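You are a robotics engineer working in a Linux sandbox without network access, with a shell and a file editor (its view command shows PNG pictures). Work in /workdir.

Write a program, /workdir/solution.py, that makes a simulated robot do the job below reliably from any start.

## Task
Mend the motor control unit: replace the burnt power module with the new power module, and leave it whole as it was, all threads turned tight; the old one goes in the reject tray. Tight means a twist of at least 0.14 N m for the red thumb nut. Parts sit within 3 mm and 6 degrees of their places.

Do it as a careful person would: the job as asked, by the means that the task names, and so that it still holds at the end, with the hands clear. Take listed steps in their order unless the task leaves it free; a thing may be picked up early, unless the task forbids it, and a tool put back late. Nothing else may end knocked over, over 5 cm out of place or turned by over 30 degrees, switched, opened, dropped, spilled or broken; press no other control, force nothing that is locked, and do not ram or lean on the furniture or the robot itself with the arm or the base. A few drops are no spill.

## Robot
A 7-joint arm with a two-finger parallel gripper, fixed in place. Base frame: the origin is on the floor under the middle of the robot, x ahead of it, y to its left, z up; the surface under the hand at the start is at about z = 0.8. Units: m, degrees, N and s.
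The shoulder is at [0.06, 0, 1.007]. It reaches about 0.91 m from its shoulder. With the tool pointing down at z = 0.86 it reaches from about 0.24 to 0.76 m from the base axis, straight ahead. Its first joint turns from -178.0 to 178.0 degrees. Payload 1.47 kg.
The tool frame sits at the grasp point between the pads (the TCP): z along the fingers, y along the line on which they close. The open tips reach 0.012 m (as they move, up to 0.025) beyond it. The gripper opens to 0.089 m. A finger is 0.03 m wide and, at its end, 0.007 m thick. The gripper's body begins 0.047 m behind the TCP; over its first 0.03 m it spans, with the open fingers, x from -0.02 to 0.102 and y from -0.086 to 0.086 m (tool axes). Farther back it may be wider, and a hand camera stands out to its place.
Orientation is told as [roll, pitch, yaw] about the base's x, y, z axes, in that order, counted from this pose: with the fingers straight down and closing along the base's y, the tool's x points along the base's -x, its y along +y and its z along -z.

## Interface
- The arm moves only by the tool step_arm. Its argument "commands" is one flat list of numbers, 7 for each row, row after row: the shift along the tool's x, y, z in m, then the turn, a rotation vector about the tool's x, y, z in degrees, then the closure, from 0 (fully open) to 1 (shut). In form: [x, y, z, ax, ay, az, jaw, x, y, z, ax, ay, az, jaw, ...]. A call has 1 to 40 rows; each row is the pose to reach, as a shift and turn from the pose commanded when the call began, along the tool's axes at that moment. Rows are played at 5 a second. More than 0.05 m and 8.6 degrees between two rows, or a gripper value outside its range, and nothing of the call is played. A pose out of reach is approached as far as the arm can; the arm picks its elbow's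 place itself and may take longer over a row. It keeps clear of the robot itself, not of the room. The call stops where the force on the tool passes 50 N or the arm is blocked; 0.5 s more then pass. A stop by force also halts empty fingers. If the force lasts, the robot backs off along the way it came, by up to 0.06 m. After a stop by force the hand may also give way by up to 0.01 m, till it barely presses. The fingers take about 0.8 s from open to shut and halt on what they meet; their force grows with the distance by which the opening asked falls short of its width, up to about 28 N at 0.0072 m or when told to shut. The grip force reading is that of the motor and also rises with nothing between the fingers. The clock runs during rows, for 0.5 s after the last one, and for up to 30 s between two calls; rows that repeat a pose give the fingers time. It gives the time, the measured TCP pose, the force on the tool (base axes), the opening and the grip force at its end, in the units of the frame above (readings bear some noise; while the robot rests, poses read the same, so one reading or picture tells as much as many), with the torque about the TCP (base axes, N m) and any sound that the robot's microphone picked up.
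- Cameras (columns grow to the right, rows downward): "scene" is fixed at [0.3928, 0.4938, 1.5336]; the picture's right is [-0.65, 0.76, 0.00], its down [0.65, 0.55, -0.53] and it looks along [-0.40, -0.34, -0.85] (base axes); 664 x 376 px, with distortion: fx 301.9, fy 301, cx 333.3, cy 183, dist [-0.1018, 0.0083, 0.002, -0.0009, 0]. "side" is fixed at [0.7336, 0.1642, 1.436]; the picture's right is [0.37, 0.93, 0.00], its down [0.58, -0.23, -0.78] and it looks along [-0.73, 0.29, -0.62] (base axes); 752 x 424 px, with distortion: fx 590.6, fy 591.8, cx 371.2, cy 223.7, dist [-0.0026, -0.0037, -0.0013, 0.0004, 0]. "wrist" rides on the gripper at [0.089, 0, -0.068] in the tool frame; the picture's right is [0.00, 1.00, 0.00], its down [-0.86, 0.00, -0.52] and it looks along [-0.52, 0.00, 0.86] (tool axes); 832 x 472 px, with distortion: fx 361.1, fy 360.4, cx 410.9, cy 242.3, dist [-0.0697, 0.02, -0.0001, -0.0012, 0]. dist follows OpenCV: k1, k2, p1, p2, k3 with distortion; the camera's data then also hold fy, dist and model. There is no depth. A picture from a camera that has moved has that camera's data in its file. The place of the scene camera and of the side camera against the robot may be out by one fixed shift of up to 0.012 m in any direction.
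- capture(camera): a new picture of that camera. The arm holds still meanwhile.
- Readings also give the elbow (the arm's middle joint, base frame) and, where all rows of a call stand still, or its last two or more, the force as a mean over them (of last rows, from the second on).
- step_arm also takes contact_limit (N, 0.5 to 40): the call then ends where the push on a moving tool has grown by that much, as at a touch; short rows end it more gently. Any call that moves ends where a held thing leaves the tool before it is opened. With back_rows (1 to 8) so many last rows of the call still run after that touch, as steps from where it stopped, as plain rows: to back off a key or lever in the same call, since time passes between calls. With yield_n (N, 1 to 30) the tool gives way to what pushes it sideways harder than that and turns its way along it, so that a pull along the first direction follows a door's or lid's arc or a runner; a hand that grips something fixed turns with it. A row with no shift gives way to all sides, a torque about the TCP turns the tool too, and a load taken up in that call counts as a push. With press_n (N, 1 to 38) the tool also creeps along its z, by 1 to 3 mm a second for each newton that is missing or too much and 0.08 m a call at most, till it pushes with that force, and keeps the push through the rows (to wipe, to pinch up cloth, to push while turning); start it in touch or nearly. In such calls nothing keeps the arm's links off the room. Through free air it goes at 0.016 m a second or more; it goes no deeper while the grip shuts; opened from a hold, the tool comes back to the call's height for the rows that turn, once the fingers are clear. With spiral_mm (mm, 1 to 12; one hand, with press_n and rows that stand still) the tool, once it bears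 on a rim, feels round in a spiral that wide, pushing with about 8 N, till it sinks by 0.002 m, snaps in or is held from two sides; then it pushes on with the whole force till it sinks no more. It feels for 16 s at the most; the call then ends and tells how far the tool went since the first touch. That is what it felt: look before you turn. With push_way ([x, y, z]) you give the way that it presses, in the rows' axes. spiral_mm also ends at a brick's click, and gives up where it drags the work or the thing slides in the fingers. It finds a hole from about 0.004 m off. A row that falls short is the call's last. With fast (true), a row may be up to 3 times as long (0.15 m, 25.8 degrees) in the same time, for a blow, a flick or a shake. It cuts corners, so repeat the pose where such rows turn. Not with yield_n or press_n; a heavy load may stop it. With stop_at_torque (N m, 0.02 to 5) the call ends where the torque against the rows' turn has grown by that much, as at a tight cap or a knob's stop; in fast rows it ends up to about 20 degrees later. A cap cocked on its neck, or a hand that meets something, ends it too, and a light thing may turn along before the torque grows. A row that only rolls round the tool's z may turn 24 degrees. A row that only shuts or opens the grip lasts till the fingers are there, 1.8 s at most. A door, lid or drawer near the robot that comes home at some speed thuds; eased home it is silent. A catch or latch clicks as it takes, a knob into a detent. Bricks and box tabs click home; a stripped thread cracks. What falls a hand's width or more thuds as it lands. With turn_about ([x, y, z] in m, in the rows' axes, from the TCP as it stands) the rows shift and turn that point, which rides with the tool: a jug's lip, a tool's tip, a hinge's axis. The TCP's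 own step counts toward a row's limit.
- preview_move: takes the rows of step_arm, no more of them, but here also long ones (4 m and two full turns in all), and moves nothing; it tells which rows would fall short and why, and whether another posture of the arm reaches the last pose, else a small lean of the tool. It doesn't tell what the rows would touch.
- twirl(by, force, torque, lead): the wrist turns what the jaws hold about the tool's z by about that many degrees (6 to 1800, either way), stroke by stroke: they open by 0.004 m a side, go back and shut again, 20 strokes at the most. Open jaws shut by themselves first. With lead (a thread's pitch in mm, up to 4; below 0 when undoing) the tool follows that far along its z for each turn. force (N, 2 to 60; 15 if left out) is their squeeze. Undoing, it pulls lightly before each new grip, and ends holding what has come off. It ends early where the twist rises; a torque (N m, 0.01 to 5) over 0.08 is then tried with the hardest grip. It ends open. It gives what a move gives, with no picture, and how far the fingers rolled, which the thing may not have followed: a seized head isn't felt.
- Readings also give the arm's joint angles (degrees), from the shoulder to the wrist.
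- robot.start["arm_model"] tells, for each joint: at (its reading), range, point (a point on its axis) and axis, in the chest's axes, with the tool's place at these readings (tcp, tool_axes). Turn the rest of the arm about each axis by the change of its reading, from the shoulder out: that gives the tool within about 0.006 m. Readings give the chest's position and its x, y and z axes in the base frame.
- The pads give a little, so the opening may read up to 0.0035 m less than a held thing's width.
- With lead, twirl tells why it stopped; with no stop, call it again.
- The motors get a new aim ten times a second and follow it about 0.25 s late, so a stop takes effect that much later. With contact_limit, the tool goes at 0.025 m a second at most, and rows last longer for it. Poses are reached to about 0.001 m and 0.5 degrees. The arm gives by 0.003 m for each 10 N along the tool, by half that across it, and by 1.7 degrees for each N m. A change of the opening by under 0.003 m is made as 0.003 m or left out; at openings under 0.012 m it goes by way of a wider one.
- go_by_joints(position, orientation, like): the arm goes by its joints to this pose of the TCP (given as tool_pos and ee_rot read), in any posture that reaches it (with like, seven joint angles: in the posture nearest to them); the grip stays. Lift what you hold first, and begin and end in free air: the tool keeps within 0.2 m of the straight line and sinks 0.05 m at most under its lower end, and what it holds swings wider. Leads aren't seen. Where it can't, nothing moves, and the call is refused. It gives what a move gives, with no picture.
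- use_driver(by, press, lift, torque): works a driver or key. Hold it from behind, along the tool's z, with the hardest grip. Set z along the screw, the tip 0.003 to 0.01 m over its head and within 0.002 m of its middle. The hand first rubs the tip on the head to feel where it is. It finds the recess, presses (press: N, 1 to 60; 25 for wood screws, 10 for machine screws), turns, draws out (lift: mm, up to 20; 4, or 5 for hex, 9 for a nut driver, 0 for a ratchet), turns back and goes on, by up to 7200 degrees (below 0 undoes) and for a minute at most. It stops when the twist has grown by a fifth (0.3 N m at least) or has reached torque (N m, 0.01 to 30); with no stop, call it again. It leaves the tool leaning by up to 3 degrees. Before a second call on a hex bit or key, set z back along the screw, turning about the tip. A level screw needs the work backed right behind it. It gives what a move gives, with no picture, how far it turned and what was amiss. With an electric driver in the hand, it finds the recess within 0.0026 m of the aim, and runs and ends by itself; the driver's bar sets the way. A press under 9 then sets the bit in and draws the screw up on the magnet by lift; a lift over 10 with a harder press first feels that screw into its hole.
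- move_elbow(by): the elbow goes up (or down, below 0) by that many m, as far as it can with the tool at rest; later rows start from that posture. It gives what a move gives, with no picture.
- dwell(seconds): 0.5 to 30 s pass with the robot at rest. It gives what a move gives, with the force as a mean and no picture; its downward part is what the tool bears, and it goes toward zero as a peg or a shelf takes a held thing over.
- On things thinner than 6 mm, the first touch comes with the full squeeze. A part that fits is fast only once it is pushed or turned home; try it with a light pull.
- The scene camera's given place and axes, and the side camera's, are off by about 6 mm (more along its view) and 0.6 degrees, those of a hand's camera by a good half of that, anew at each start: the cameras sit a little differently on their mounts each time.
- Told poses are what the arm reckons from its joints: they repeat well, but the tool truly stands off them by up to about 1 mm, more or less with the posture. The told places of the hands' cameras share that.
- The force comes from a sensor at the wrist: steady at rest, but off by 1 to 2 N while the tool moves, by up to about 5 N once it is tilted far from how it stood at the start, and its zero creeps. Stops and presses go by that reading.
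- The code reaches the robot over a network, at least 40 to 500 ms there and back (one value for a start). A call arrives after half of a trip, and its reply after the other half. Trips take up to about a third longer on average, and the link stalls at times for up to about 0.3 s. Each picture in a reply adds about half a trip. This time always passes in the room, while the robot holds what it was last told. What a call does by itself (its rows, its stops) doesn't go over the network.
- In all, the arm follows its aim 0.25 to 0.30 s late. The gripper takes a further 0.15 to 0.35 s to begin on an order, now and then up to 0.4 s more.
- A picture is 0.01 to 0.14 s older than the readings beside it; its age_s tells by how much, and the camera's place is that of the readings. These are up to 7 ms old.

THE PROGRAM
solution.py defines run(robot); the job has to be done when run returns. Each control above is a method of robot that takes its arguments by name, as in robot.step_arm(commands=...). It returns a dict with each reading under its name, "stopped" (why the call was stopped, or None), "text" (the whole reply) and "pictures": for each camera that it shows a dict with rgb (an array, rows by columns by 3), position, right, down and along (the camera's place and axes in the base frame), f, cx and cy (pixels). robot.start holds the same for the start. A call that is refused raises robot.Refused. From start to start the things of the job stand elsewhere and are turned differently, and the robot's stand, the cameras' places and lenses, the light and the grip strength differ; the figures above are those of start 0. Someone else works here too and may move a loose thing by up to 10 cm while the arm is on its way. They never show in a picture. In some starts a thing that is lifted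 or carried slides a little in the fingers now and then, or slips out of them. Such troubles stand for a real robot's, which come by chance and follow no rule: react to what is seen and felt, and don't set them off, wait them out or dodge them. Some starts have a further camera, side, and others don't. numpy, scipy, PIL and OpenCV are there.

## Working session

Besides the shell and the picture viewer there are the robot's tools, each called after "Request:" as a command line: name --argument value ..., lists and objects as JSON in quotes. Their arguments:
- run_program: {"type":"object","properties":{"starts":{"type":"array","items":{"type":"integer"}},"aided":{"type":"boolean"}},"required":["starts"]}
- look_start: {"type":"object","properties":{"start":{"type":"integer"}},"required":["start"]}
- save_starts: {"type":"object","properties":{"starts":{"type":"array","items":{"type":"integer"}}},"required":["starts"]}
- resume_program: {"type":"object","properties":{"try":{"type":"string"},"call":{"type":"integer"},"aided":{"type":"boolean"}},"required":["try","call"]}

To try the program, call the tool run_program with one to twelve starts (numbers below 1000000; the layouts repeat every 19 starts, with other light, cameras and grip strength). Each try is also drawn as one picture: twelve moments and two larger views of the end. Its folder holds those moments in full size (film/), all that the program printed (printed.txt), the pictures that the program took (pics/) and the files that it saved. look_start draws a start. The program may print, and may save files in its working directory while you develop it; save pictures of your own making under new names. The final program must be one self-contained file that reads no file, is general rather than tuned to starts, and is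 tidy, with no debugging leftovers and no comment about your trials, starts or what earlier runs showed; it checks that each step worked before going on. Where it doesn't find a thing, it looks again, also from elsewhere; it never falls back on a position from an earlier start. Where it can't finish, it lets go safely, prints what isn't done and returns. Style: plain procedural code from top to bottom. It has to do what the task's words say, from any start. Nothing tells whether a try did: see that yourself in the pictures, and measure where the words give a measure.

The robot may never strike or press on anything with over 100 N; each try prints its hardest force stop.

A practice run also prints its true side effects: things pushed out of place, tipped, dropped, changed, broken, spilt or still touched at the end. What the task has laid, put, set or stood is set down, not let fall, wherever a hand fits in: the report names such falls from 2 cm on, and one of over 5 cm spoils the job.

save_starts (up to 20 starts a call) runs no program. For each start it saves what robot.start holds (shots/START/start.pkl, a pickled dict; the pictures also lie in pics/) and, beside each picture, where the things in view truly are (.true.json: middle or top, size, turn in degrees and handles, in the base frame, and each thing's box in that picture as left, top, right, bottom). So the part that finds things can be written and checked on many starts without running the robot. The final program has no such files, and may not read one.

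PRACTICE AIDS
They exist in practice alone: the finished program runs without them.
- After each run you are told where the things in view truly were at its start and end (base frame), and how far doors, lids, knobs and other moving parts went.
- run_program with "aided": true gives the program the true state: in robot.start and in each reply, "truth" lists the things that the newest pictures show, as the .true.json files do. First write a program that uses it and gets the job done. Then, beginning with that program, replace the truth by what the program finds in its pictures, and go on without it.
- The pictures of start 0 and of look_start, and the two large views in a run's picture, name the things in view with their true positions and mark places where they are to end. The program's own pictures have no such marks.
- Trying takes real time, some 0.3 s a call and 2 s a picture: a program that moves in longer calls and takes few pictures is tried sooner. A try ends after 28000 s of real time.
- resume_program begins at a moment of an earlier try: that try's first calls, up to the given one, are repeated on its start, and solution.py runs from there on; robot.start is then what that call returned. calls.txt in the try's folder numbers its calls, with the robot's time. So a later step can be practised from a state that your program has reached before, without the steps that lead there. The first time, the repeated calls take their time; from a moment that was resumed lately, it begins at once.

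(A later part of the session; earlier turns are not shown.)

```bash
cd /workdir && cat src/3_vision.py src/5_find.py
```

```text
# ---------------------------------------------------------------- pictures

def colours_of(rgb):
    logs = np.log(rgb + 8)
    return np.dstack([logs[..., 0] - logs[..., 1], logs[..., 1] - logs[..., 2], logs.mean(axis=2)])


def make_view(picture, tool=None, opening=0.0):
    """A picture with its camera's pose and, for the hand camera, the fingers in its way."""
    image = cv2.GaussianBlur(picture['rgb'].astype(np.float32), (0, 0), 0.8)
    axes = Rotation.from_matrix(np.c_[picture['right'], picture['down'], picture['along']]).as_matrix()
    view = dict(image=image, told=make_pose(picture['position'], axes), tool=tool, fingers=[], load=[],
                focal=np.array([picture['f'], picture.get('fy', picture['f'])]),
                centre=np.array([picture['cx'], picture['cy']]), dist=picture.get('dist', [0] * 5))
    view['camera'] = view['told']
    if tool is not None:
        view['camera'] = nudged(view['told'], state.get('correction', np.zeros(6)))
        half, tip = opening / 2, np.interp(opening, [0.035, 0.065, 0.089], [0.0255, 0.022, 0.014])
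        for side in (-1, 1):
            for inner, outer, front in ((0, 0.009, tip), (0.002, 0.016, tip - 0.017), (-0.002, 0.05, tip - 0.042)):
                span = sorted([side * (half + inner), side * (half + outer)])
                view['fingers'].append(np.array([[-0.016, 0.016], span, [-0.08, front]]))
    return view


def project(view, points, camera=None):
    local = apply(np.linalg.inv(view['camera'] if camera is None else camera), points)
    depth = np.maximum(local[..., 2], 1e-3)
    x, y = np.clip(local[..., 0] / depth, -1.6, 1.6), np.clip(local[..., 1] / depth, -1.6, 1.6)
    k1, k2, p1, p2, k3 = view['dist']
    r2 = x * x + y * y
    gain = 1 + r2 * (k1 + r2 * (k2 + r2 * k3))
    return np.stack([x * gain + 2 * p1 * x * y + p2 * (r2 + 2 * x * x),
                     y * gain + p1 * (r2 + 2 * y * y) + 2 * p2 * x * y], -1) * view['focal'] + view['centre']


def blocked(points, eye, boxes):
    """Which points have one of the boxes between them and the eye."""
    hidden = np.zeros(points.shape[:-1], bool)
    for bounds in boxes:
        low, high = [(bounds[:, k] - points) / (eye - points + 1e-12) for k in (0, 1)]
        enter, leave = np.minimum(low, high).max(-1), np.maximum(low, high).min(-1)
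        hidden |= (enter < leave) & (leave > 0) & (enter < 1)
    return hidden


def in_sight(view, points):
    pixels = project(view, points)
    rows, columns = view['image'].shape[:2]
    seen = ((pixels > 3) & (pixels < [columns - 4, rows - 4])).all(-1)
    if view['fingers']:
        to_tool = np.linalg.inv(view['tool'])
        seen &= ~blocked(apply(to_tool, points), apply(to_tool, view['camera'][:3, 3]), view['fingers'] + view['load'])
    return seen


def sample(view, pixels):
    pixels = pixels.astype(np.float32)
    return cv2.remap(view['image'], pixels[..., 0], pixels[..., 1], cv2.INTER_LINEAR, borderMode=cv2.BORDER_REPLICATE)


def level_grid(middle, z, cells, cell):
    steps = np.arange(-cells, cells + 1) * cell
    xs, ys = np.meshgrid(middle[0] + steps, middle[1] + steps)
    return np.dstack([xs, ys, np.full_like(xs, z)])


def from_above(view, grid):
    """The picture's colours on a level grid, and which cells it shows."""
    return colours_of(sample(view, project(view, grid))), in_sight(view, grid)


def draw(part, pose, eye, cells, cell, ground):
    """The part as the eye sees it, cast onto its own main plane."""
    image = np.full((4 * cells + 2, 4 * cells + 2, 3), ground, np.float32)
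    plane = pose[2, 3] + part['plane']

    def cast(outline, z):
        points = apply(pose, np.c_[outline, np.full(len(outline), z)] * MM)
        points = eye + (points - eye) * (plane - eye[2]) / (points[:, 2:] - eye[2])
        return np.round((((points[:, :2] - pose[:2, 3]) / cell + cells) * 2 + 0.5) * 16).astype(np.int32)

    for outline, bottom, top, top_colour, side_colour in part['prisms']:
        lid = cast(outline, top)
        if top > bottom:
            cv2.fillConvexPoly(image, cv2.convexHull(np.vstack([lid, cast(outline, bottom)])), side_colour, shift=4)
        cv2.fillConvexPoly(image, lid, top_colour, shift=4)
    return cv2.resize(image, (2 * cells + 1, 2 * cells + 1), interpolation=cv2.INTER_AREA)


def match(view, part, near, z, reach, yaws=None):
    """Best likeness (up to 1) and rough pose of the part standing at height z within reach of a place."""
    cell = part['radius'] / 36 if part['radius'] < 0.06 else 1.3 * MM
    cells = round((part['radius'] + 0.004) / cell)
    slack = int(np.ceil(reach / cell))
    grid = level_grid(near, z + part['plane'], cells + slack, cell)
    image, seen = from_above(view, grid)
    if seen.mean() < 0.2:
        return 0.0, upright(near, z, 0)
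    around = seen & (np.linalg.norm(grid[..., :2] - near[:2], axis=2) > part['radius'])
    ground = image[~seen] = np.median(image[around if around.any() else seen], axis=0)
    image = cv2.GaussianBlur(image * WEIGHTS, (0, 0), 0.7)

    def attempt(yaw):
        template = draw(part, upright(near, z, yaw), view['camera'][:3, 3], cells, cell, ground)
        scores = cv2.matchTemplate(image, cv2.GaussianBlur(template * WEIGHTS, (0, 0), 0.7), cv2.TM_CCOEFF_NORMED)
        _, score, _, (column, row) = cv2.minMaxLoc(scores)
        return score, yaw, column, row

    if yaws is None:
        yaws = np.arange(0, max(part['period'], 1), 6)
    best = max(map(attempt, yaws))
    if part['period']:
        best = max(map(attempt, best[1] + np.arange(-4.5, 5, 1.5)))
    score, yaw, column, row = best
    return score, upright(grid[row + cells, column + cells], z, yaw)


def steepest_drop(profiles, steps, reach):
    """Where each profile falls fastest, near its middle by preference, and by how much."""
    drop, steps = profiles[:, :-4] - profiles[:, 4:], steps[3:-3]
    peaks = (drop[:, 1:-1] >= drop[:, :-2]) & (drop[:, 1:-1] > drop[:, 2:]) & (drop[:, 1:-1] > 0)
    best = np.argmax(peaks * drop[:, 1:-1] * np.exp(-0.5 * (steps / reach) ** 2), axis=1)
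    index = np.arange(len(profiles))
    before, peak, after = [drop[index, best + k] for k in range(3)]
    shift = steps[best] + 0.25 * (before - after) / np.minimum(before - 2 * peak + after, -1e-6)
    return shift * peaks[index, best], peak * peaks[index, best]


def find_edges(view, part, pose, reach):
    """Where the part's edges truly lie, within reach (pixels) of where the pose puts them.

    Gives the part's points, their pixels, the edge normals and the number of points in sight.
    """
    table = part['edges']
    eye = apply(np.linalg.inv(pose), view['camera'][:3, 3])
    table = table[(np.sum((eye - table[:, :3]) * table[:, 6:9], axis=1) >= 0)
                  & ~blocked(table[:, :3], eye, part['blockers']) & in_sight(view, apply(pose, table[:, :3]))]
    if len(table) == 0:
        return np.zeros((0, 3)), np.zeros((0, 2)), np.zeros((0, 2)), 0
    pixels = project(view, apply(pose, table[:, :3]))
    along = project(view, apply(pose, table[:, :3] + 1e-4 * table[:, 3:6])) - pixels
    along /= np.linalg.norm(along, axis=1, keepdims=True) + 1e-9
    outward = along[:, ::-1] * [-1, 1]

    def across(middles, steps):
        line = middles[:, None] + steps[:, None] * outward[:, None]
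        return sum(sample(view, line + k * along[:, None]) for k in (-1, 0, 1)) / 3

    steps = np.arange(-reach - 2, reach + 2.1, 0.5)
    profile = colours_of(across(pixels, steps))
    usual = np.median(profile[:, :3] - profile[:, -3:], axis=(0, 1)) * WEIGHTS
    contrast = np.where(table[:, 9:].any(axis=1, keepdims=True), table[:, 9:],
                        usual * WEIGHTS / (np.linalg.norm(usual) + 1e-6))
    shift, drop = steepest_drop(np.einsum('nsc,nc->ns', profile, contrast), steps, reach)
    pixels += shift[:, None] * outward
    # Log colours pull an edge toward its darker side, so its exact place is taken from the plain ones.
    steps = np.arange(-3.5, 3.6, 0.5)
    profile = across(pixels, steps)
    shift, _ = steepest_drop(np.einsum('nsc,nc->ns', profile, profile[:, 3] - profile[:, -4]), steps, 2)
    pixels += shift[:, None] * outward
    return table[drop > 0.08, :3], pixels[drop > 0.08], outward[drop > 0.08], len(table)


def misses(view, found, pose, camera=None):
    points, pixels, normals, _ = found
    return np.sum((project(view, apply(pose, points), camera) - pixels) * normals, axis=1)


def fit(views, part, pose, spread, reaches=(5, 3, 2)):
    """Fit the part's edges to the pictures. spread is the doubt in each shift (m) and turn (degrees).

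    Gives the pose and the share of the edge points in sight that lie on an edge of the picture.
    """
    spread = np.array(spread, float)
    free = np.flatnonzero(spread)
    values, share = np.zeros(len(free)), 0.0

    def moved(scaled):
        change = np.zeros(6)
        change[free] = scaled * spread[free]
        return nudged(pose, change)

    def errors(scaled):
        return np.concatenate([misses(v, f, moved(scaled)) for v, f in zip(views, found)] + [0.5 * scaled])

    for reach in reaches:
        found = [find_edges(view, part, moved(values), reach) for view in views]
        if sum(len(f[0]) for f in found) < 6:
            return pose, 0.0
        result = least_squares(errors, values, loss='cauchy', f_scale=reach / 4, max_nfev=15)
        values = result.x
        share = np.sum(np.abs(result.fun[:-len(free)]) < 1.2) / sum(f[3] for f in found)
    return moved(values), share


def standing(part, doubt=0.004):
    """The spread of a part that stands flat at a known height."""
    return [doubt, doubt, 0, 0, 0, 3 if part['period'] else 0]


def calibrate(views, poses):
    """Find how the hand camera truly sits on its mount, from several views of the cover."""
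    found = [find_edges(view, COVER, pose, 2) for view, pose in zip(views, poses)]
    first = upright(poses[0][:3, 3], BENCH + 0.026, yaw_of(poses[0]))
    spread = np.array([0.004] * 3 + [0.4] * 3 + [0.01, 0.01, 2])

    def unpack(scaled):
        values = scaled * spread
        return values[:6], nudged(first, [values[6], values[7], 0, 0, 0, values[8]])

    def errors(scaled):
        correction, cover = unpack(scaled)
        return np.concatenate([misses(v, f, cover, nudged(v['told'], correction)) for v, f in zip(views, found)]
                              + [3 * scaled])

    result = least_squares(errors, np.zeros(9), loss='soft_l1', f_scale=2)
    return (*unpack(result.x), np.median(np.abs(result.fun)))




# ---------------------------------------------------------------- finding things

def look():
    """A view from the hand camera; what the hand holds counts as being in the way."""
    reply = state['robot'].capture(camera='wrist')
    state['reply'] = {**state['reply'], **reply}
    view = make_view(reply['pictures']['wrist'], tool_now(), state['reply']['gripper_width'])
    if state['held']:
        part, hold = state['held']['part'], state['held']['hold']
        corners = apply(hold, [[x, y, z] for x, y in part['outline'] for z in (-0.002, part['plane'])])
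        view['load'] = [np.c_[corners.min(axis=0) - 0.001, corners.max(axis=0) + 0.001]]
    return view


def survey(azimuths):
    """Views from high up, with the hand leaning so that its camera looks straight down."""
    views = []
    for angle in azimuths:
        place = SHOULDER + 0.49 * heading(angle)
        travel([*place[:2], BENCH + 0.33, yaw_at(place, 0), *31 * heading(angle - 90)[:2]], WIDE)
        views.append(look())
    return views


def distance_to(thing, points):
    """Level distance from the box around a thing, 0 inside it."""
    local = (np.asarray(points)[..., :2] - thing['pose'][:2, 3]) @ thing['pose'][:2, :2]
    return np.linalg.norm(np.maximum(np.abs(local) - thing['part']['outline'].max(axis=0), 0), axis=-1)


def others(thing):
    return [other for other in things.values()
            if other is not thing and other is not state['held'] and other['pose'] is not None]


def floors(thing, place=None):
    """The heights at which the thing can stand, at one place or anywhere."""
    found = [BENCH]
    for other in others(thing):
        rest = RESTS.get((thing['part']['name'], other['part']['name']))
        if rest and (place is None or distance_to(other, place) == 0):
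            found.append(other['pose'][2, 3] + rest)
    return sorted(set(np.round(found, 4)))


def patches(view, part, z):
    """The middles of the patches that have about the colour and size of the part."""
    camera, cell = view['camera'], 0.002
    grid = level_grid(camera[:3, 3] + camera[:3, 2] * (z - camera[2, 3]) / camera[2, 2], z + part['plane'], 320, cell)
    colours, seen = from_above(view, grid)
    mask = cv2.morphologyEx(cv2.inRange(colours, *part['tint']) * seen, cv2.MORPH_CLOSE, np.ones((7, 7)))
    _, _, stats, middles = cv2.connectedComponentsWithStats(mask)
    sizes = stats[1:, cv2.CC_STAT_AREA] * cell ** 2 / cv2.contourArea(part['outline'].astype(np.float32))
    return [np.r_[grid[0, 0, :2] + cell * middle, z] for middle, size in zip(middles[1:], sizes) if 0.1 < size < 2.5]


def refine(views, part, pose, spread=None):
    """Fit a rough pose. The cover's slots look alike, so its fit also starts one slot to either side."""
    shifts = (0, -0.007, 0.007) if part is COVER else (0,)
    spread = standing(part) if spread is None else spread
    return max((fit(views, part, nudged(pose, [x, 0, 0, 0, 0, 0]), spread, (7, 4, 2)) for x in shifts),
               key=lambda result: result[1])


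def guesses(views, thing, heights=None):
    """Rough poses of what looks like the thing anywhere in the views, the likeliest first."""
    part, found = thing['part'], []
    twins = [other for other in others(thing) if other['part'] is part]
    for view in views:
        for z in heights or floors(thing):
            for place in patches(view, part, z):
                if 0.2 < gap(place, SHOULDER) < 0.86 and (heights or z == floors(thing, place)[-1]):
                    score, pose = match(view, part, place, z, 0.4 * part['radius'] + 0.006)
                    if score > 0.45 and all(gap(pose[:3, 3], twin['pose'][:3, 3]) > 0.015 for twin in twins):
                        found.append((score, pose))
    poses = []
    for _, pose in sorted(found, key=lambda guess: -guess[0]):
        if all(gap(pose[:3, 3], better[:3, 3]) > 0.03 for better in poses):
            poses.append(pose)
    return poses


def recognise(view, thing, pose):
    """The thing's measured pose if the view shows it close to the given one, else None."""
    part = thing['part']
    score, rough = match(view, part, pose[:3, 3], pose[2, 3], 0.014)
    if part['radius'] > 0.05:
        found, share = refine([view], part, pose)
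        if share > 0.75:
            return found
    found, share = refine([view], part, rough)
    return found if score > 0.5 and share > 0.4 and score + share > 1.2 else None


def view_from_above(part, pose):
    travel(over(pose[:3, 3], max(pose[2, 3] + part['plane'] + part['radius'], carry_height())), WIDE)
    return look()


def landmark(thing):
    """What shows best where the thing is."""
    if not thing['on_unit']:
        return thing
    return things['cover'] if things['cover']['on_unit'] else things['unit']


def still_there(view, thing, slack=0.0):
    """Whether the view shows the thing about where it was. Shifts beyond the slack are noted."""
    mark = landmark(thing)
    pose = recognise(view, mark, mark['pose'])
    if pose is not None and gap(pose[:3, 3], mark['pose'][:3, 3]) >= slack:
        place_thing(mark, pose)
    return pose is not None


def locate(thing):
    """Measure a thing from above. If it is not where it was, look round, then survey the bench."""
    thing = landmark(thing)
    last = thing['pose']
    for attempt in range(5):
        if attempt == 0:
            candidates = [last]
        elif attempt < 3:
            travel(over(last[:3, 3], BENCH + 0.22, 100 * (attempt - 1)), WIDE)
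            candidates = [pose for pose in guesses([look()], thing) if gap(pose[:3, 3], last[:3, 3]) < 0.2]
        else:
            candidates = guesses(survey(azimuth(last[:3, 3]) + np.array([-30, 0, 30]) * (attempt - 2)), thing)
        for pose in candidates[:3]:
            pose = recognise(view_from_above(thing['part'], pose), thing, pose)
            if pose is not None:
                return place_thing(thing, pose)
    raise Unfinished('the %s is not to be seen' % thing['part']['name'])


def place_thing(thing, pose):
    """Note a thing's pose. What stands on it, or is fixed under it, has gone along."""
    last = thing['pose']
    if thing['part']['period'] == 180 and abs(wrap(yaw_of(pose) - yaw_of(last))) > 90:
        pose = nudged(pose, [0, 0, 0, 0, 0, 180])
    group = [thing]
    if thing['on_unit']:
        group = [other for other in things.values() if other['on_unit']]
    for member in group:
        member['pose'] = pose @ np.linalg.inv(last) @ member['pose']


def map_bench(views, middle):
    """Note how much bare wood there is around each place of the bench."""
    cell = 0.004
    grid = level_grid(middle, BENCH, 130, cell)
    room = np.zeros(grid.shape[:2])
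    for view in views:
        colours, seen = from_above(view, grid)
        wooden = seen & (cv2.inRange(colours, *WOODEN) > 0)
        if wooden.sum() > 500:
            wood = np.median(colours[wooden], axis=0)
            bare = wooden & (np.abs(colours - wood) < [0.17, 0.22, 0.8]).all(axis=2)
            bare = np.pad(cv2.medianBlur(bare.astype(np.uint8), 3)[1:-1, 1:-1], 1)
            room = np.maximum(room, cv2.distanceTransform(bare, cv2.DIST_L2, 5) * cell)
    state['bench'] = grid, room


def free_spot(thing, near):
    """A bare place close by, with room for the thing and for the fingers."""
    grid, room = state['bench']
    radius = thing['part']['radius']
    for other in others(thing):
        if other['part']['top'] > 0.03 and thing['part'] is not COVER:
            room = np.minimum(room, distance_to(other, grid) - 0.02)
        else:
            room = np.minimum(room, distance_to(other, grid))
        if 'spot' in other:
            room = np.minimum(room, np.linalg.norm(grid - other['spot'], axis=2) - other['part']['radius'] - 0.02)
    out = np.linalg.norm(grid[..., :2] - SHOULDER[:2], axis=2)
    cost = np.linalg.norm(grid[..., :2] - near[:2], axis=2) + 15 * np.maximum(radius + 0.035 - room, 0)
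    cost[(out < 0.28) | (out > 0.62) | (room < 0.85 * radius + 0.005)] = np.inf
    if np.isinf(cost.min()):
        raise Unfinished('there is no room for the %s' % thing['part']['name'])
    return grid[np.unravel_index(cost.argmin(), cost.shape)]
```

```bash
cd /workdir && cat src/9_dev.py; ls; ls runs; cat tv.py; cat show.py
```

```text
# ---- development logging (not part of the final file)
import pickle, time, inspect, traceback
LOG = open('log.txt', 'w', buffering=1)
def log(*a): print(*a, file=LOG)
STD = ('clock','tool_pos','ee_rot','contact_force','wrist_torque','gripper_width','grasp_force','joint angles','elbow','chest position','chest axes',"joints allow a turn about the tool's z of",'mean force','stops so far','truth')
DEV = dict(n=0, truth=None)
def caller():
    names = [f.function for f in inspect.stack(0) if f.function not in ('caller','call','play','move','<genexpr>','<listcomp>','wrapped','look','move_z')]
    return '<'.join(names[:2])
def p3(p): return '(%.1f %.1f %.1f)' % tuple(np.array(p[:3]) * 1e3)
TRUE = {'cover':'control unit cover','unit':'motor control unit','new module':'power module','burnt module':'burnt power module','nut':'red thumb nut','reject tray':'reject tray'}
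def err(part, pose):
    if pose is None: return 'None'
    o = '%s y%.1f t%.1f' % (p3(pose[:3, 3]), yaw_of(pose), tilt_of(pose))
    ts = [t for t in DEV['truth'] or [] if t['name'] == TRUE.get(part['name']) and 'centre' in t]
    if ts:
        t = min(ts, key=lambda t: gap(t['centre'], pose[:3, 3]))
        c = apply(pose, [0, 0, part['top'] / 2])
        o += ' ERR%s y%.0f tt%s' % (p3(c - t['centre']), wrap(yaw_of(pose) - t['yaw'], part['period'] or 1), t.get('tilt'))
    return o
class Spy:
    def __init__(self, robot): self.robot = robot; self.start = robot.start; self.Refused = robot.Refused
    def __getattr__(self, name):
        def call(**kw):
            r = getattr(self.robot, name)(**kw); DEV['n'] += 1; who = caller()
            if r.get('truth'): DEV['truth'] = r['truth']
            if name == 'capture':
                log(f"[{DEV['n']}] PIC {who}", p3(np.array(r['tool_pos']) - state['reply']['tool_pos']) if 'tool_pos' in r else list(r))
                pickle.dump(dict(pic=r['pictures']['wrist'], r={k: v for k, v in {**state['reply'], **r}.items() if k != 'pictures'}, truth=r.get('truth'),
                                 corr=state.get('correction'), things={k: {a: b for a, b in t.items() if a != 'part'} for k, t in things.items()}),
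                            open(f"p{DEV['n']:03d}.pkl", 'wb'))
                return r
            ex = [l.split(';')[0][:90].replace('the force on the tool changed by as much as was asked', 'TOUCH') for l in r['text'].split('\n') if l and l.split(':')[0] not in STD and not l.startswith('the hardest')]
            j = r['joint angles']
            log(f"[{DEV['n']}]", who, r['clock'], p3(r['tool_pos']), 'r', *r['ee_rot'], 'F', *r['contact_force'], 'Tz', r['wrist_torque'][2], 'w', r['gripper_width'], 'j7', j[6], *ex)
            return r
        return call
def spy(name, tell):
    inner = globals()[name]
    def wrapped(*a, **k):
        r = inner(*a, **k); log('  *', name, tell(r, *a, **k)); return r
    globals()[name] = wrapped
_match, _fit = match, fit
def match(*a, **k):
    r = _match(*a, **k); DEV['score'] = r[0]; return r
def fit(*a, **k):
    r = _fit(*a, **k); DEV.setdefault('shares', []).append(round(float(r[1]), 2)); return r
def shares(): return DEV.pop('shares', [])
spy('recognise', lambda r, v, t, p: '%s sc%.2f %s %s' % (t['part']['name'], DEV['score'], shares(), err(t['part'], r)))
spy('guesses', lambda r, v, t, h=None: '%s %s' % (t['part']['name'], [p3(p[:3, 3]) for p in r[:4]]))
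spy('calibrate', lambda r, *a: '%s %s med %.2f %s %s' % (p3(r[0]), np.round(r[0][3:], 2), r[2], err(COVER, r[1]), shares()))
spy('note_hold', lambda r, t, a: '%s %s %s %s' % (t['part']['name'], p3(t['hold'][:3, 3]), shares(), err(t['part'], tool_now() @ t['hold'])))
spy('slide', lambda r, v: '%.1f %s %s %s' % (r * 1e3, p3(state['held']['hold'][:3, 3]), shares(), err(state['held']['part'], v['tool'] @ state['held']['hold'])))
spy('free_spot', lambda r, t, n: '%s %s' % (t['part']['name'], p3(r)))
spy('measure_stud', lambda r, n: 'None' if r is None else '%s hole%s %s' % (p3(r), p3(r - hole(n['side'])), shares()))
spy('touch_down', lambda r, e, **k: 'None' if r is None else '%+.1f' % ((r - e) * 1e3))
spy('comes_free', lambda r: r)
spy('note_slip', lambda r: 'EVENT')
spy('tighten', lambda r, *a: r)
_work_at, _run = work_at, run
def work_at(step, thing):
    def logged(t):
        log('== STEP', step.__name__, 'at call', DEV['n'])
        pickle.dump(dict(state={k: v for k, v in state.items() if k not in ('robot', 'reply', 'held')}, things={k: dict(t, part=t['part']['name']) for k, t in things.items()}), open(f"s{DEV['n']:03d}.pkl", 'wb'))
        r = step(t)
        if not r: log('== EVENT again', step.__name__)
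        return r
    try: _work_at(logged, thing)
    except Exception as e:
        log('== EVENT failed', traceback.format_exc()[-900:]); raise
def run(robot):
    t0 = time.process_time()
    _run(Spy(robot)); log('cpu', time.process_time() - t0)
colstat.py
dev
lg.sh
mk.sh
mont.py
pics
runs
shots
show.py
solution.py
src
start0
summ.py
t.py
t2.py
t3.py
t4.py
t5.py
t6.py
t7.py
t8.py
t9.py
tv.py
v
zoom.py
002_start0
003_start0
004_start0
005_start1
005_start2
005_start3
006_start0
006_start13
006_start2
007_start2
008_start2
009_start2
010_start2
011_start2
012_start2
013_start2
014_start2
015_start0
015_start1
015_start3
015_start4
015_start5
015_start6
015_start7
015_start8
016_start7
017_start0
017_start4
018_start1
018_start17
018_start2
018_start3
018_start5
018_start6
018_start7
import sys,glob,pickle,time; sys.path.insert(0,'/workdir')
for f in ['1_head','2_shapes','3_vision','4_arm','5_find']: exec(open(f'/workdir/src/{f}.py').read())
from show import sheet
state['held']=None
def L(f):
    d=pickle.load(open(f,'rb')); r=d['r']
    if 'corr' in d: state['correction']=d['corr'] if d['corr'] is not None else np.zeros(6)
    tool=make_pose(r['tool_pos'],Rotation.from_euler('xyz',r['ee_rot'],degrees=True).as_matrix()@TOOL_DOWN)
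    v=make_view(d['pic'],tool,r['gripper_width']); v['rgb']=d['pic']['rgb']; v['truth']=d['truth'] or []; v['file']=f; v['w']=r['gripper_width']; v['things']=d.get('things')
    return v
def tr(v,name): return [t for t in v['truth'] if t['name']==name and 'centre' in t]
def cal(run,verbose=True):
    state.pop('correction',None)
    vs=[L(f'runs/{run}/cal{k}.pkl') for k in range(4)]; t=tr(vs[0],'control unit cover')[0]
    poses=[];o=''
    for v in vs:
        sc,p=match(v,COVER,np.array(t['centre'])+[0.005,-0.005,0],0.826,0.025,None if not poses else [yaw_of(poses[0])])
        p,sh=max((fit([v],COVER,nudged(p,[dx,0,0,0,0,0]),[.004,.004,.006,.5,.5,2],(7,4,2)) for dx in(0,-.007,.007)),key=lambda x:x[1]); poses.append(p); o+=f' {sc:.2f}/{sh:.2f}'
    c,p,e=calibrate(vs,poses); state['correction']=c
    if verbose: print(run,o,np.round(c[:3]*1e3,1),np.round(c[3:],2),'err',np.round((p[:2,3]-t['centre'][:2])*1e3,1),round(wrap(yaw_of(p)-t['yaw'],180),1),'med',round(e,2))
    return p
def overlay(v,part,pose,h=None,size=416):
    c=project(v,apply(pose,[0,0,part['plane']])); 
    if h is None: h=np.abs(project(v,apply(pose,part['edges'][:,:3]))-c).max()*1.25+6
    k=size/(2*h); M=np.array([[k,0,-(c[0]-h)*k],[0,k,-(c[1]-h)*k]])
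    im=cv2.warpAffine(v['rgb'][:,:,::-1].copy(),M,(size,size),flags=cv2.INTER_CUBIC)
    for q in project(v,apply(pose,part['edges'][:,:3])): cv2.circle(im,tuple(((q-c+h)*k).round().astype(int)),1,(255,0,255),-1)
    pts,pix,n,_=find_edges(v,part,pose,2)
    for q in pix: cv2.circle(im,tuple(((q-c+h)*k).round().astype(int)),1,(0,255,255),-1)
    return im
RUNS=[f'015_start{s}' for s in (0,1,3,4,5,6,7,8)]
if __name__=='__main__':
    for r in RUNS+['006_start0','006_start2','006_start13']:
        t0=time.time(); cal(r)
    print(time.time()-t0)
import sys,glob; sys.path.insert(0,'/workdir/dev')
from vis0 import *
def get(spec,run=None):
    if '/' in spec: run,spec=spec.split('/')
    fs=sorted(glob.glob(f'/workdir/runs/{run}/{spec}.pkl'))
    return load(fs[-1]),run
def sheet(ims,cols=2,w=832,name='v/a.jpg'):
    ims=[cv2.resize(i,(w,int(w*ims[0].shape[0]/ims[0].shape[1])),interpolation=cv2.INTER_AREA) for i in ims]
    while len(ims)%cols: ims.append(ims[0]*0)
    cv2.imwrite(name,np.vstack([np.hstack(ims[i:i+cols]) for i in range(0,len(ims),cols)]),[cv2.IMWRITE_JPEG_QUALITY,90])
if __name__=='__main__':
    cols=int(sys.argv[1]); run=None; ims=[]
    for a in sys.argv[2:]:
        d,run=get(a,run); ims.append(d['pic']['rgb'][:,:,::-1].copy())
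    sheet(ims,cols,1664//cols)
```

```bash
cd /workdir && grep -n -B8 -A6 " w 0.0 " runs/018_start17/log.txt | head -40 | cut -c1-220; echo; grep -n -B6 -A3 "nothing" runs/018_start1/log.txt | head -30 | cut -c1-260
```

```text
34-  * recognise nut sc0.98 [1.0] (351.2 417.9 852.0) y0.0 t0.0 ERR(0.2 -0.1 0.0) y0 tt0
35-[25] settle<take_hold 38.9 (351.5 417.7 898.4) r -0.2 -0.2 120.1 F 0.2 0.2 0.0 Tz 0.01 w 0.0336 j7 116.7
36-[26] take_hold<take_off_nut 40.6 (350.6 418.4 878.3) r -0.1 -0.1 120.1 F 0.1 -0.1 0.1 Tz 0.0 w 0.0336 j7 117.1
37-[27] set_jaws<take_hold 41.9 (351.1 418.1 878.5) r -0.1 -0.1 120.2 F -0.3 0.4 0.1 Tz -0.02 w 0.0221 j7 117.0
38-[28] PIC note_hold<take_hold ['stopped', 'text', 'taken', 'truth', 'pictures']
39-  * note_hold nut (0.6 -0.0 26.5) [0.99] (351.4 417.7 852.0) y0.2 t0.1 ERR(0.4 -0.4 -0.0) y0 tt0
40-[29] take_off_nut<logged 44.9 (351.5 417.6 879.0) r -0.1 0.0 -4.8 F 0.1 -0.7 0.2 Tz 0.01 w 0.0221 j7 -110.6
41-[30] stroke<take_off_nut 48.4 (350.3 418.2 878.7) r 0.0 0.1 115.0 F -1.9 0.4 0.2 Tz 0.03 w 0.0329 j7 122.4
42:[31] stroke<take_off_nut 52.2 (351.4 418.4 880.3) r 0.0 0.0 -4.7 F -0.2 0.0 -0.1 Tz 0.0 w 0.0 j7 -110.7
43:[32] rise<note_slip 53.1 (351.9 417.9 904.9) r 0.1 -0.1 -4.8 F 0.3 0.1 0.4 Tz -0.01 w 0.0 j7 -112.1
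44-  * note_slip EVENT
45-== STEP take_off_nut at call 32
46-[33] travel<view_from_above 54.7 (350.8 418.4 904.5) r 0.0 0.0 -4.8 F 0.2 0.3 0.2 Tz 0.01 w 0.0888 j7 -111.9
47-[34] PIC view_from_above<locate ['stopped', 'text', 'taken', 'truth', 'pictures']
48-  * recognise nut sc0.28 [0.04] None
49-[35] travel<locate 59.0 (350.6 418.7 1020.3) r 0.0 0.3 -124.8 F 0.2 -0.1 0.1 Tz 0.0 w 0.0888 j7 2.7
--
78-  * free_spot nut (518.9 375.7 800.0)
79-[56] rise<travel 82.7 (482.1 355.2 904.5) r 0.2 -0.1 -146.4 F -0.3 -2.1 -11.1 Tz -0.02 w 0.0221 j7 12.3
80-[57] travel<carry_over 84.0 (517.8 375.2 903.3) r -0.2 -0.4 -147.3 F -1.1 -1.1 -9.8 Tz 0.01 w 0.0221 j7 13.0
81-[58] touch_down<put_aside 85.3 (520.1 373.7 899.9) r 0.1 -0.1 -147.3 F 1.4 -2.0 -8.8 Tz 0.03 w 0.0221 j7 13.1 stopped in row 2: TOUCH
82-[59] touch_down<put_aside 86.4 (520.3 373.7 899.7) r 0.1 -0.1 -147.4 F 1.8 -2.0 -8.7 Tz -0.01 w 0.0221 j7 13.1 stopped in row 3: TOUCH
83-[60] touch_down<put_aside 87.5 (520.1 374.0 900.2) r 0.1 -0.1 -147.4 F 1.9 -2.1 -9.3 Tz -0.02 w 0.0221 j7 13.2 stopped in row 2: TOUCH
84-  * touch_down +73.9
85-  * free_spot nut (498.9 411.7 800.0)
86:[61] rise<travel 88.5 (518.5 375.7 906.3) r 0.1 0.2 -147.3 F 0.1 0.4 0.2 Tz 0.0 w 0.0 j7 13.2 stopped in row 1: the held thing left the tool
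87-  * note_slip EVENT
88-== STEP take_off_nut at call 61
89-[62] travel<view_from_above 90.2 (519.4 376.2 905.0) r 0.1 0.2 -147.2 F 0.0 0.2 0.7 Tz 0.0 w 0.0888 j7 13.1
90-[63] PIC view_from_above<locate ['stopped', 'text', 'taken', 'truth', 'pictures']
91-  * recognise nut sc0.29 [0.11] None
92-[64] travel<locate 91.9 (519.4 376.0 1019.9) r -0.1 0.2 -140.5 F 0.2 0.1 0.2 Tz 0.0 w 0.0888 j7 5.2

369-[288] stroke<tighten 591.8 (385.6 544.2 881.5) r -0.2 0.1 118.8 F 1.0 -2.9 0.0 Tz 0.03 w 0.0219 j7 119.0
370-[289] stroke<tighten 595.3 (384.9 545.8 881.6) r 0.0 -0.1 -0.5 F -0.7 -0.4 0.2 Tz 0.01 w 0.0325 j7 -105.3
371-[290] stroke<tighten 599.0 (385.6 544.7 880.8) r 0.1 0.1 119.2 F 0.7 -2.3 0.1 Tz 0.03 w 0.0216 j7 118.5
372-[291] stroke<tighten 602.5 (385.1 545.7 880.7) r 0.0 -0.1 -0.6 F -0.7 -0.4 0.6 Tz 0.01 w 0.0328 j7 -105.2
373-[292] stroke<tighten 606.3 (385.5 545.0 880.3) r 0.0 0.2 119.0 F -0.6 -3.2 0.5 Tz 0.03 w 0.0219 j7 118.8
374-[293] tighten<put_on_nut 609.3 (386.2 545.0 880.2) r -0.1 0.1 -60.4 F 1.4 -0.1 0.4 Tz 0.02 w 0.0325 j7 -49.7
375:[294] tighten<put_on_nut 659.9 (387.9 545.3 880.0) r 0.2 0.0 -100.1 F -0.9 -0.1 0.3 Tz 0.02 w 0.0 j7 -12.4 fingers rolled: 400.0 strokes: 3 stopped: the grip shut on nothing
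376-[295] tighten<put_on_nut 661.7 (390.7 545.8 880.6) r 0.3 0.7 -121.0 F 2.9 4.5 -1.6 Tz 0.16 w 0.0332 j7 7.0
377-[296] set_jaws<tighten 663.2 (388.0 545.4 880.4) r 0.1 0.1 -120.9 F -0.7 -0.2 0.3 Tz 0.0 w 0.0 j7 6.9
378-[297] rise<note_slip 664.3 (388.2 545.1 905.7) r 0.1 0.2 -120.9 F -1.1 -0.5 0.5 Tz 0.0 w 0.0 j7 6.5
```

```bash
cd /workdir && awk '/STEP put_on_nut/{f=1} f' runs/018_start6/log.txt | cut -c1-200 | sed -n 14,140p | cut -c1-190 | grep -v "travel\|settle" | head -90
```

```text
[208] lift<put_on_nut 391.0 (278.9 544.4 838.7) r -0.1 -0.2 -104.8 F 0.0 -0.2 -0.2 Tz 0.0 w 0.0216 j7 6.8
[209] lift<put_on_nut 393.0 (279.3 544.5 905.2) r -0.1 -0.3 -104.8 F -0.1 -0.2 -0.3 Tz 0.0 w 0.0216 j7 4.5
[211] PIC measure_stud<put_on_nut ['stopped', 'text', 'taken', 'truth', 'pictures']
  * recognise cover sc0.76 [1.0, 0.9, 0.92] (336.0 436.0 826.0) y9.0 t0.0 ERR(-1.0 1.0 -0.0) y1 tt0
[213] PIC measure_stud<put_on_nut ['stopped', 'text', 'taken', 'truth', 'pictures']
  * recognise cover sc0.57 [1.0, 0.73, 0.76] (336.1 435.4 826.0) y8.8 t0.0 ERR(-0.9 0.4 -0.0) y1 tt0
  * slide inf (1.1 -0.5 26.2) [0.37, 0.37, 0.04] (280.3 426.1 884.7) y107.6 t0.3 ERR(0.3 -0.9 -0.3) y-0 tt0
  * measure_stud None
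  * free_spot nut (280.7 544.5 800.0)
[215] touch_down<put_aside 405.6 (281.3 544.5 837.9) r -0.2 0.2 7.9 F -0.5 -0.1 0.0 Tz 0.01 w 0.0216 j7 -104.4
[216] touch_down<put_aside 408.1 (280.8 545.0 826.3) r -0.2 0.2 7.9 F -0.5 -0.2 0.6 Tz 0.01 w 0.0216 j7 -104.0 stopped in row 9: TOUCH
  * touch_down +0.1
[217] set_jaws<release 409.3 (280.8 545.0 826.3) r -0.2 0.2 7.9 F -0.1 -0.3 0.0 Tz 0.0 w 0.0328 j7 -104.0
[218] release<put_aside 410.8 (281.2 544.1 846.2) r -0.2 0.3 7.9 F -0.5 -0.3 0.1 Tz 0.0 w 0.0328 j7 -104.8
[221] PIC view_from_above<locate ['stopped', 'text', 'taken', 'truth', 'pictures']
  * recognise cover sc0.94 [1.0, 0.86, 0.87] (336.4 434.9 826.0) y8.9 t0.0 ERR(-0.6 -0.1 -0.0) y1 tt0
== EVENT again put_on_nut
== STEP put_on_nut at call 221
[223] PIC view_from_above<locate ['stopped', 'text', 'taken', 'truth', 'pictures']
  * recognise nut sc0.94 [1.0] (280.0 545.1 800.0) y0.0 t0.0 ERR(-0.0 0.1 0.0) y0 tt0
[226] PIC take_hold<put_on_nut ['stopped', 'text', 'taken', 'truth', 'pictures']
  * recognise nut sc0.92 [1.0] (279.7 545.1 800.0) y0.0 t0.0 ERR(-0.3 0.1 0.0) y0 tt0
[229] take_hold<put_on_nut 425.3 (279.7 545.6 826.6) r -0.3 -0.1 -104.9 F -0.1 -0.1 0.0 Tz 0.01 w 0.0331 j7 1.4
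[230] set_jaws<take_hold 426.8 (279.7 545.5 826.7) r -0.3 -0.1 -104.9 F -0.4 0.3 0.1 Tz 0.01 w 0.0216 j7 1.4
[231] PIC note_hold<take_hold ['stopped', 'text', 'taken', 'truth', 'pictures']
  * note_hold nut (-0.4 -0.4 26.7) [0.87] (279.1 545.2 800.0) y0.1 t0.3 ERR(0.1 0.2 0.0) y0 tt0
[232] lift<put_on_nut 428.7 (279.8 545.1 838.4) r -0.3 -0.1 -104.9 F -0.4 -0.4 -0.3 Tz -0.01 w 0.0216 j7 1.1
[233] lift<put_on_nut 430.6 (280.0 545.2 906.3) r -0.3 -0.1 -104.9 F -0.2 -0.2 0.4 Tz 0.0 w 0.0216 j7 -0.3
[235] PIC measure_stud<put_on_nut ['stopped', 'text', 'taken', 'truth', 'pictures']
  * recognise cover sc0.76 [1.0, 0.9, 0.91] (336.1 435.6 826.0) y9.0 t0.0 ERR(-0.9 0.6 -0.0) y1 tt0
[237] PIC measure_stud<put_on_nut ['stopped', 'text', 'taken', 'truth', 'pictures']
  * recognise cover sc0.58 [0.97, 0.73, 0.73] (336.0 435.4 826.0) y8.8 t0.0 ERR(-1.0 0.4 -0.0) y1 tt0
  * slide 0.3 (-0.4 -0.4 27.0) [0.51, 0.51, 0.35] (282.6 426.3 884.2) y107.8 t0.2 ERR(-0.4 -0.7 0.2) y-0 tt0
  * measure_stud (281.6 426.7 852.0) hole(-0.1 -0.3 0.0) [0.67]
[239] touch_down<start_thread 442.1 (281.1 426.1 884.5) r -0.2 0.2 2.7 F 0.2 -0.2 0.3 Tz 0.01 w 0.0216 j7 -116.7 stopped in row 9: TOUCH
  * touch_down -0.5
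[240] start_thread<put_on_nut 449.2 (282.4 425.1 883.7) r 0.2 0.0 122.4 F 2.2 -1.1 0.3 Tz 0.02 w 0.0216 j7 121.3
[241] comes_free<start_thread 450.7 (282.4 425.1 883.7) r 0.2 0.0 122.5 F 0.6 -0.5 -0.1 Tz -0.02 w 0.0216 j7 121.2 stopped in row 5: TOUCH
[242] comes_free<start_thread 451.6 (282.4 425.2 883.7) r 0.2 0.1 122.6 F 2.2 -1.2 0.1 Tz -0.01 w 0.0216 j7 121.2
  * comes_free False
[243] set_jaws<put_on_nut 452.8 (281.6 425.7 883.7) r 0.2 0.1 122.6 F -0.2 0.0 0.1 Tz 0.0 w 0.0328 j7 121.3
[244] put_on_nut<logged 453.7 (281.6 425.7 883.8) r 0.2 0.1 122.6 F 0.1 0.1 0.3 Tz 0.0 w 0.0328 j7 121.3
[245] stroke<tighten 456.8 (281.8 426.0 884.2) r 0.0 0.0 2.7 F -0.3 -0.2 -0.6 Tz 0.0 w 0.0328 j7 -115.8
[246] stroke<tighten 460.4 (282.0 425.8 883.6) r 0.2 0.1 122.3 F 2.7 -1.5 0.0 Tz 0.02 w 0.022 j7 122.0
[247] stroke<tighten 463.9 (281.7 426.2 883.3) r 0.0 0.0 2.8 F 0.1 -0.2 -0.3 Tz 0.0 w 0.0328 j7 -116.2
[248] stroke<tighten 467.6 (281.8 425.8 882.8) r 0.0 0.2 122.8 F -0.3 -0.2 0.0 Tz -0.01 w 0.022 j7 121.6
[249] stroke<tighten 471.1 (281.6 425.9 882.8) r 0.0 0.0 2.9 F -0.1 -0.3 0.3 Tz 0.0 w 0.0328 j7 -115.5
[250] stroke<tighten 474.8 (281.9 425.8 881.6) r 0.0 0.1 122.6 F -0.2 0.3 0.1 Tz 0.0 w 0.0216 j7 122.0
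[251] stroke<tighten 478.2 (281.8 426.2 881.8) r -0.2 0.0 3.0 F -0.1 0.1 0.1 Tz 0.0 w 0.0328 j7 -116.0
[252] stroke<tighten 481.9 (281.8 425.7 881.2) r 0.1 -0.2 122.6 F -0.7 -0.6 0.2 Tz -0.02 w 0.022 j7 121.5
[253] stroke<tighten 485.4 (281.3 426.2 881.2) r -0.1 -0.1 2.8 F -0.2 0.0 -0.2 Tz -0.01 w 0.0328 j7 -115.8
[254] stroke<tighten 488.8 (282.3 425.4 880.1) r 0.0 0.0 122.5 F 2.3 -1.0 0.0 Tz 0.02 w 0.022 j7 121.7
[255] stroke<tighten 492.3 (282.0 425.7 880.2) r 0.1 0.0 2.7 F -0.1 -0.2 -0.2 Tz 0.0 w 0.0324 j7 -115.3
[256] stroke<tighten 496.0 (282.1 425.8 879.6) r 0.0 0.0 122.6 F -0.7 -0.3 -0.1 Tz 0.02 w 0.0216 j7 121.9
[257] tighten<put_on_nut 498.9 (281.5 426.0 880.0) r -0.3 0.1 -57.2 F 0.3 -0.5 -0.4 Tz -0.01 w 0.0328 j7 -57.0
[258] tighten<put_on_nut 535.7 (281.7 425.5 878.5) r -0.2 -0.4 -127.8 F -0.2 -0.3 0.0 Tz 0.0 w 0.0328 j7 13.6 fingers rolled: 466.0 strokes: 5 stopped: the twist at the wrist rose to the tor
[259] tighten<put_on_nut 536.8 (281.9 425.3 878.5) r -0.2 -0.4 -117.7 F -0.3 -0.4 -0.1 Tz 0.0 w 0.0328 j7 3.8
[260] set_jaws<tighten 538.2 (281.8 425.4 878.5) r -0.2 -0.4 -117.7 F -0.6 -0.2 -0.1 Tz -0.08 w 0.0216 j7 3.8
[261] tighten<put_on_nut 539.3 (281.8 425.5 878.5) r -0.1 -0.4 -121.3 F 0.6 0.1 -0.2 Tz 0.27 w 0.0216 j7 7.4
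[262] tighten<put_on_nut 540.4 (281.8 425.6 878.5) r -0.1 -0.4 -125.1 F 0.0 -0.2 -0.4 Tz 0.19 w 0.0216 j7 11.2
[263] tighten<put_on_nut 541.5 (281.7 425.6 878.5) r -0.1 -0.4 -129.2 F 0.3 -0.5 -0.2 Tz 0.2 w 0.022 j7 15.2
[264] tighten<put_on_nut 542.5 (281.7 425.6 878.5) r -0.1 -0.4 -133.2 F -0.2 -0.4 -0.2 Tz 0.25 w 0.022 j7 19.2
[265] tighten<put_on_nut 543.6 (281.7 425.6 878.5) r -0.1 -0.4 -137.3 F -0.2 -0.5 -0.2 Tz -0.01 w 0.022 j7 23.1
  * tighten 0.2
[266] set_jaws<release 545.1 (281.7 425.6 878.5) r -0.1 -0.3 -137.9 F -0.3 -0.3 0.0 Tz 0.0 w 0.0328 j7 23.7
[267] release<put_on_nut 546.4 (281.6 425.2 898.3) r -0.1 -0.3 -137.9 F -0.3 -0.1 -0.1 Tz 0.0 w 0.0328 j7 22.9
== STEP put_on_nut at call 267
[270] PIC view_from_above<locate ['stopped', 'text', 'taken', 'truth', 'pictures']
  * recognise nut sc0.82 [1.0] (471.4 461.4 800.0) y0.0 t0.0 ERR(-0.6 0.4 0.0) y0 tt0
[273] PIC take_hold<put_on_nut ['stopped', 'text', 'taken', 'truth', 'pictures']
  * recognise nut sc0.85 [1.0] (471.1 461.1 800.0) y0.0 t0.0 ERR(-0.9 0.1 0.0) y0 tt0
[276] take_hold<put_on_nut 556.5 (471.2 461.6 826.0) r 0.0 -0.2 -135.1 F 0.1 -0.1 0.3 Tz 0.01 w 0.0331 j7 11.2
[277] set_jaws<take_hold 558.0 (471.1 461.6 826.1) r 0.0 -0.2 -135.1 F -0.1 -0.1 0.5 Tz 0.0 w 0.0216 j7 11.2
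[278] PIC note_hold<take_hold ['stopped', 'text', 'taken', 'truth', 'pictures']
  * note_hold nut (-0.2 -0.4 26.1) [0.94] (470.7 461.7 800.0) y-0.1 t0.2 ERR(-0.3 -0.3 -0.0) y-0 tt0
[279] lift<put_on_nut 559.8 (471.4 461.7 838.2) r 0.0 -0.2 -135.1 F -0.2 -0.4 -0.1 Tz 0.0 w 0.0216 j7 11.0
[280] lift<put_on_nut 561.7 (471.1 461.1 904.9) r 0.0 -0.2 -135.1 F -0.3 -0.2 -0.2 Tz 0.0 w 0.0216 j7 9.9
[282] PIC measure_stud<put_on_nut ['stopped', 'text', 'taken', 'truth', 'pictures']
  * recognise cover sc0.51 [0.99, 0.84, 0.81] (336.6 434.6 826.0) y9.3 t0.0 ERR(-0.4 -0.4 -0.0) y0 tt0
[284] PIC measure_stud<put_on_nut ['stopped', 'text', 'taken', 'truth', 'pictures']
  * recognise cover sc0.78 [1.0, 0.9, 0.91] (336.7 434.3 826.0) y9.2 t0.0 ERR(-0.3 -0.7 -0.0) y0 tt0
  * slide 0.4 (-0.2 -0.4 26.5) [0.79, 0.79, 0.38] (391.0 442.5 883.8) y128.0 t0.1 ERR(-0.0 -0.5 -0.2) y0 tt0
  * measure_stud (390.1 442.9 852.0) hole(-0.9 -0.2 0.0) [0.77]
[288] touch_down<start_thread 574.8 (391.1 443.6 883.9) r 0.1 -0.2 -7.2 F 1.9 -1.6 0.4 Tz -0.01 w 0.0216 j7 -106.8 stopped in row 9: TOUCH
  * touch_down -0.6
[289] start_thread<put_on_nut 582.0 (390.9 444.1 883.0) r 0.0 0.1 113.0 F 3.2 2.4 -1.8 Tz 0.02 w 0.0216 j7 121.3
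[290] comes_free<start_thread 583.3 (390.9 444.0 883.0) r 0.0 0.1 112.9 F 1.6 1.9 -1.6 Tz -0.01 w 0.0216 j7 121.4 stopped in row 3: TOUCH
[291] comes_free<start_thread 584.2 (390.9 444.0 883.0) r 0.0 0.1 112.8 F 3.6 2.5 -2.0 Tz -0.01 w 0.0216 j7 121.5
  * comes_free False
[292] set_jaws<put_on_nut 586.1 (391.4 444.2 883.1) r -0.1 0.1 112.7 F 1.3 0.3 -0.6 Tz 0.0 w 0.0324 j7 121.6
```

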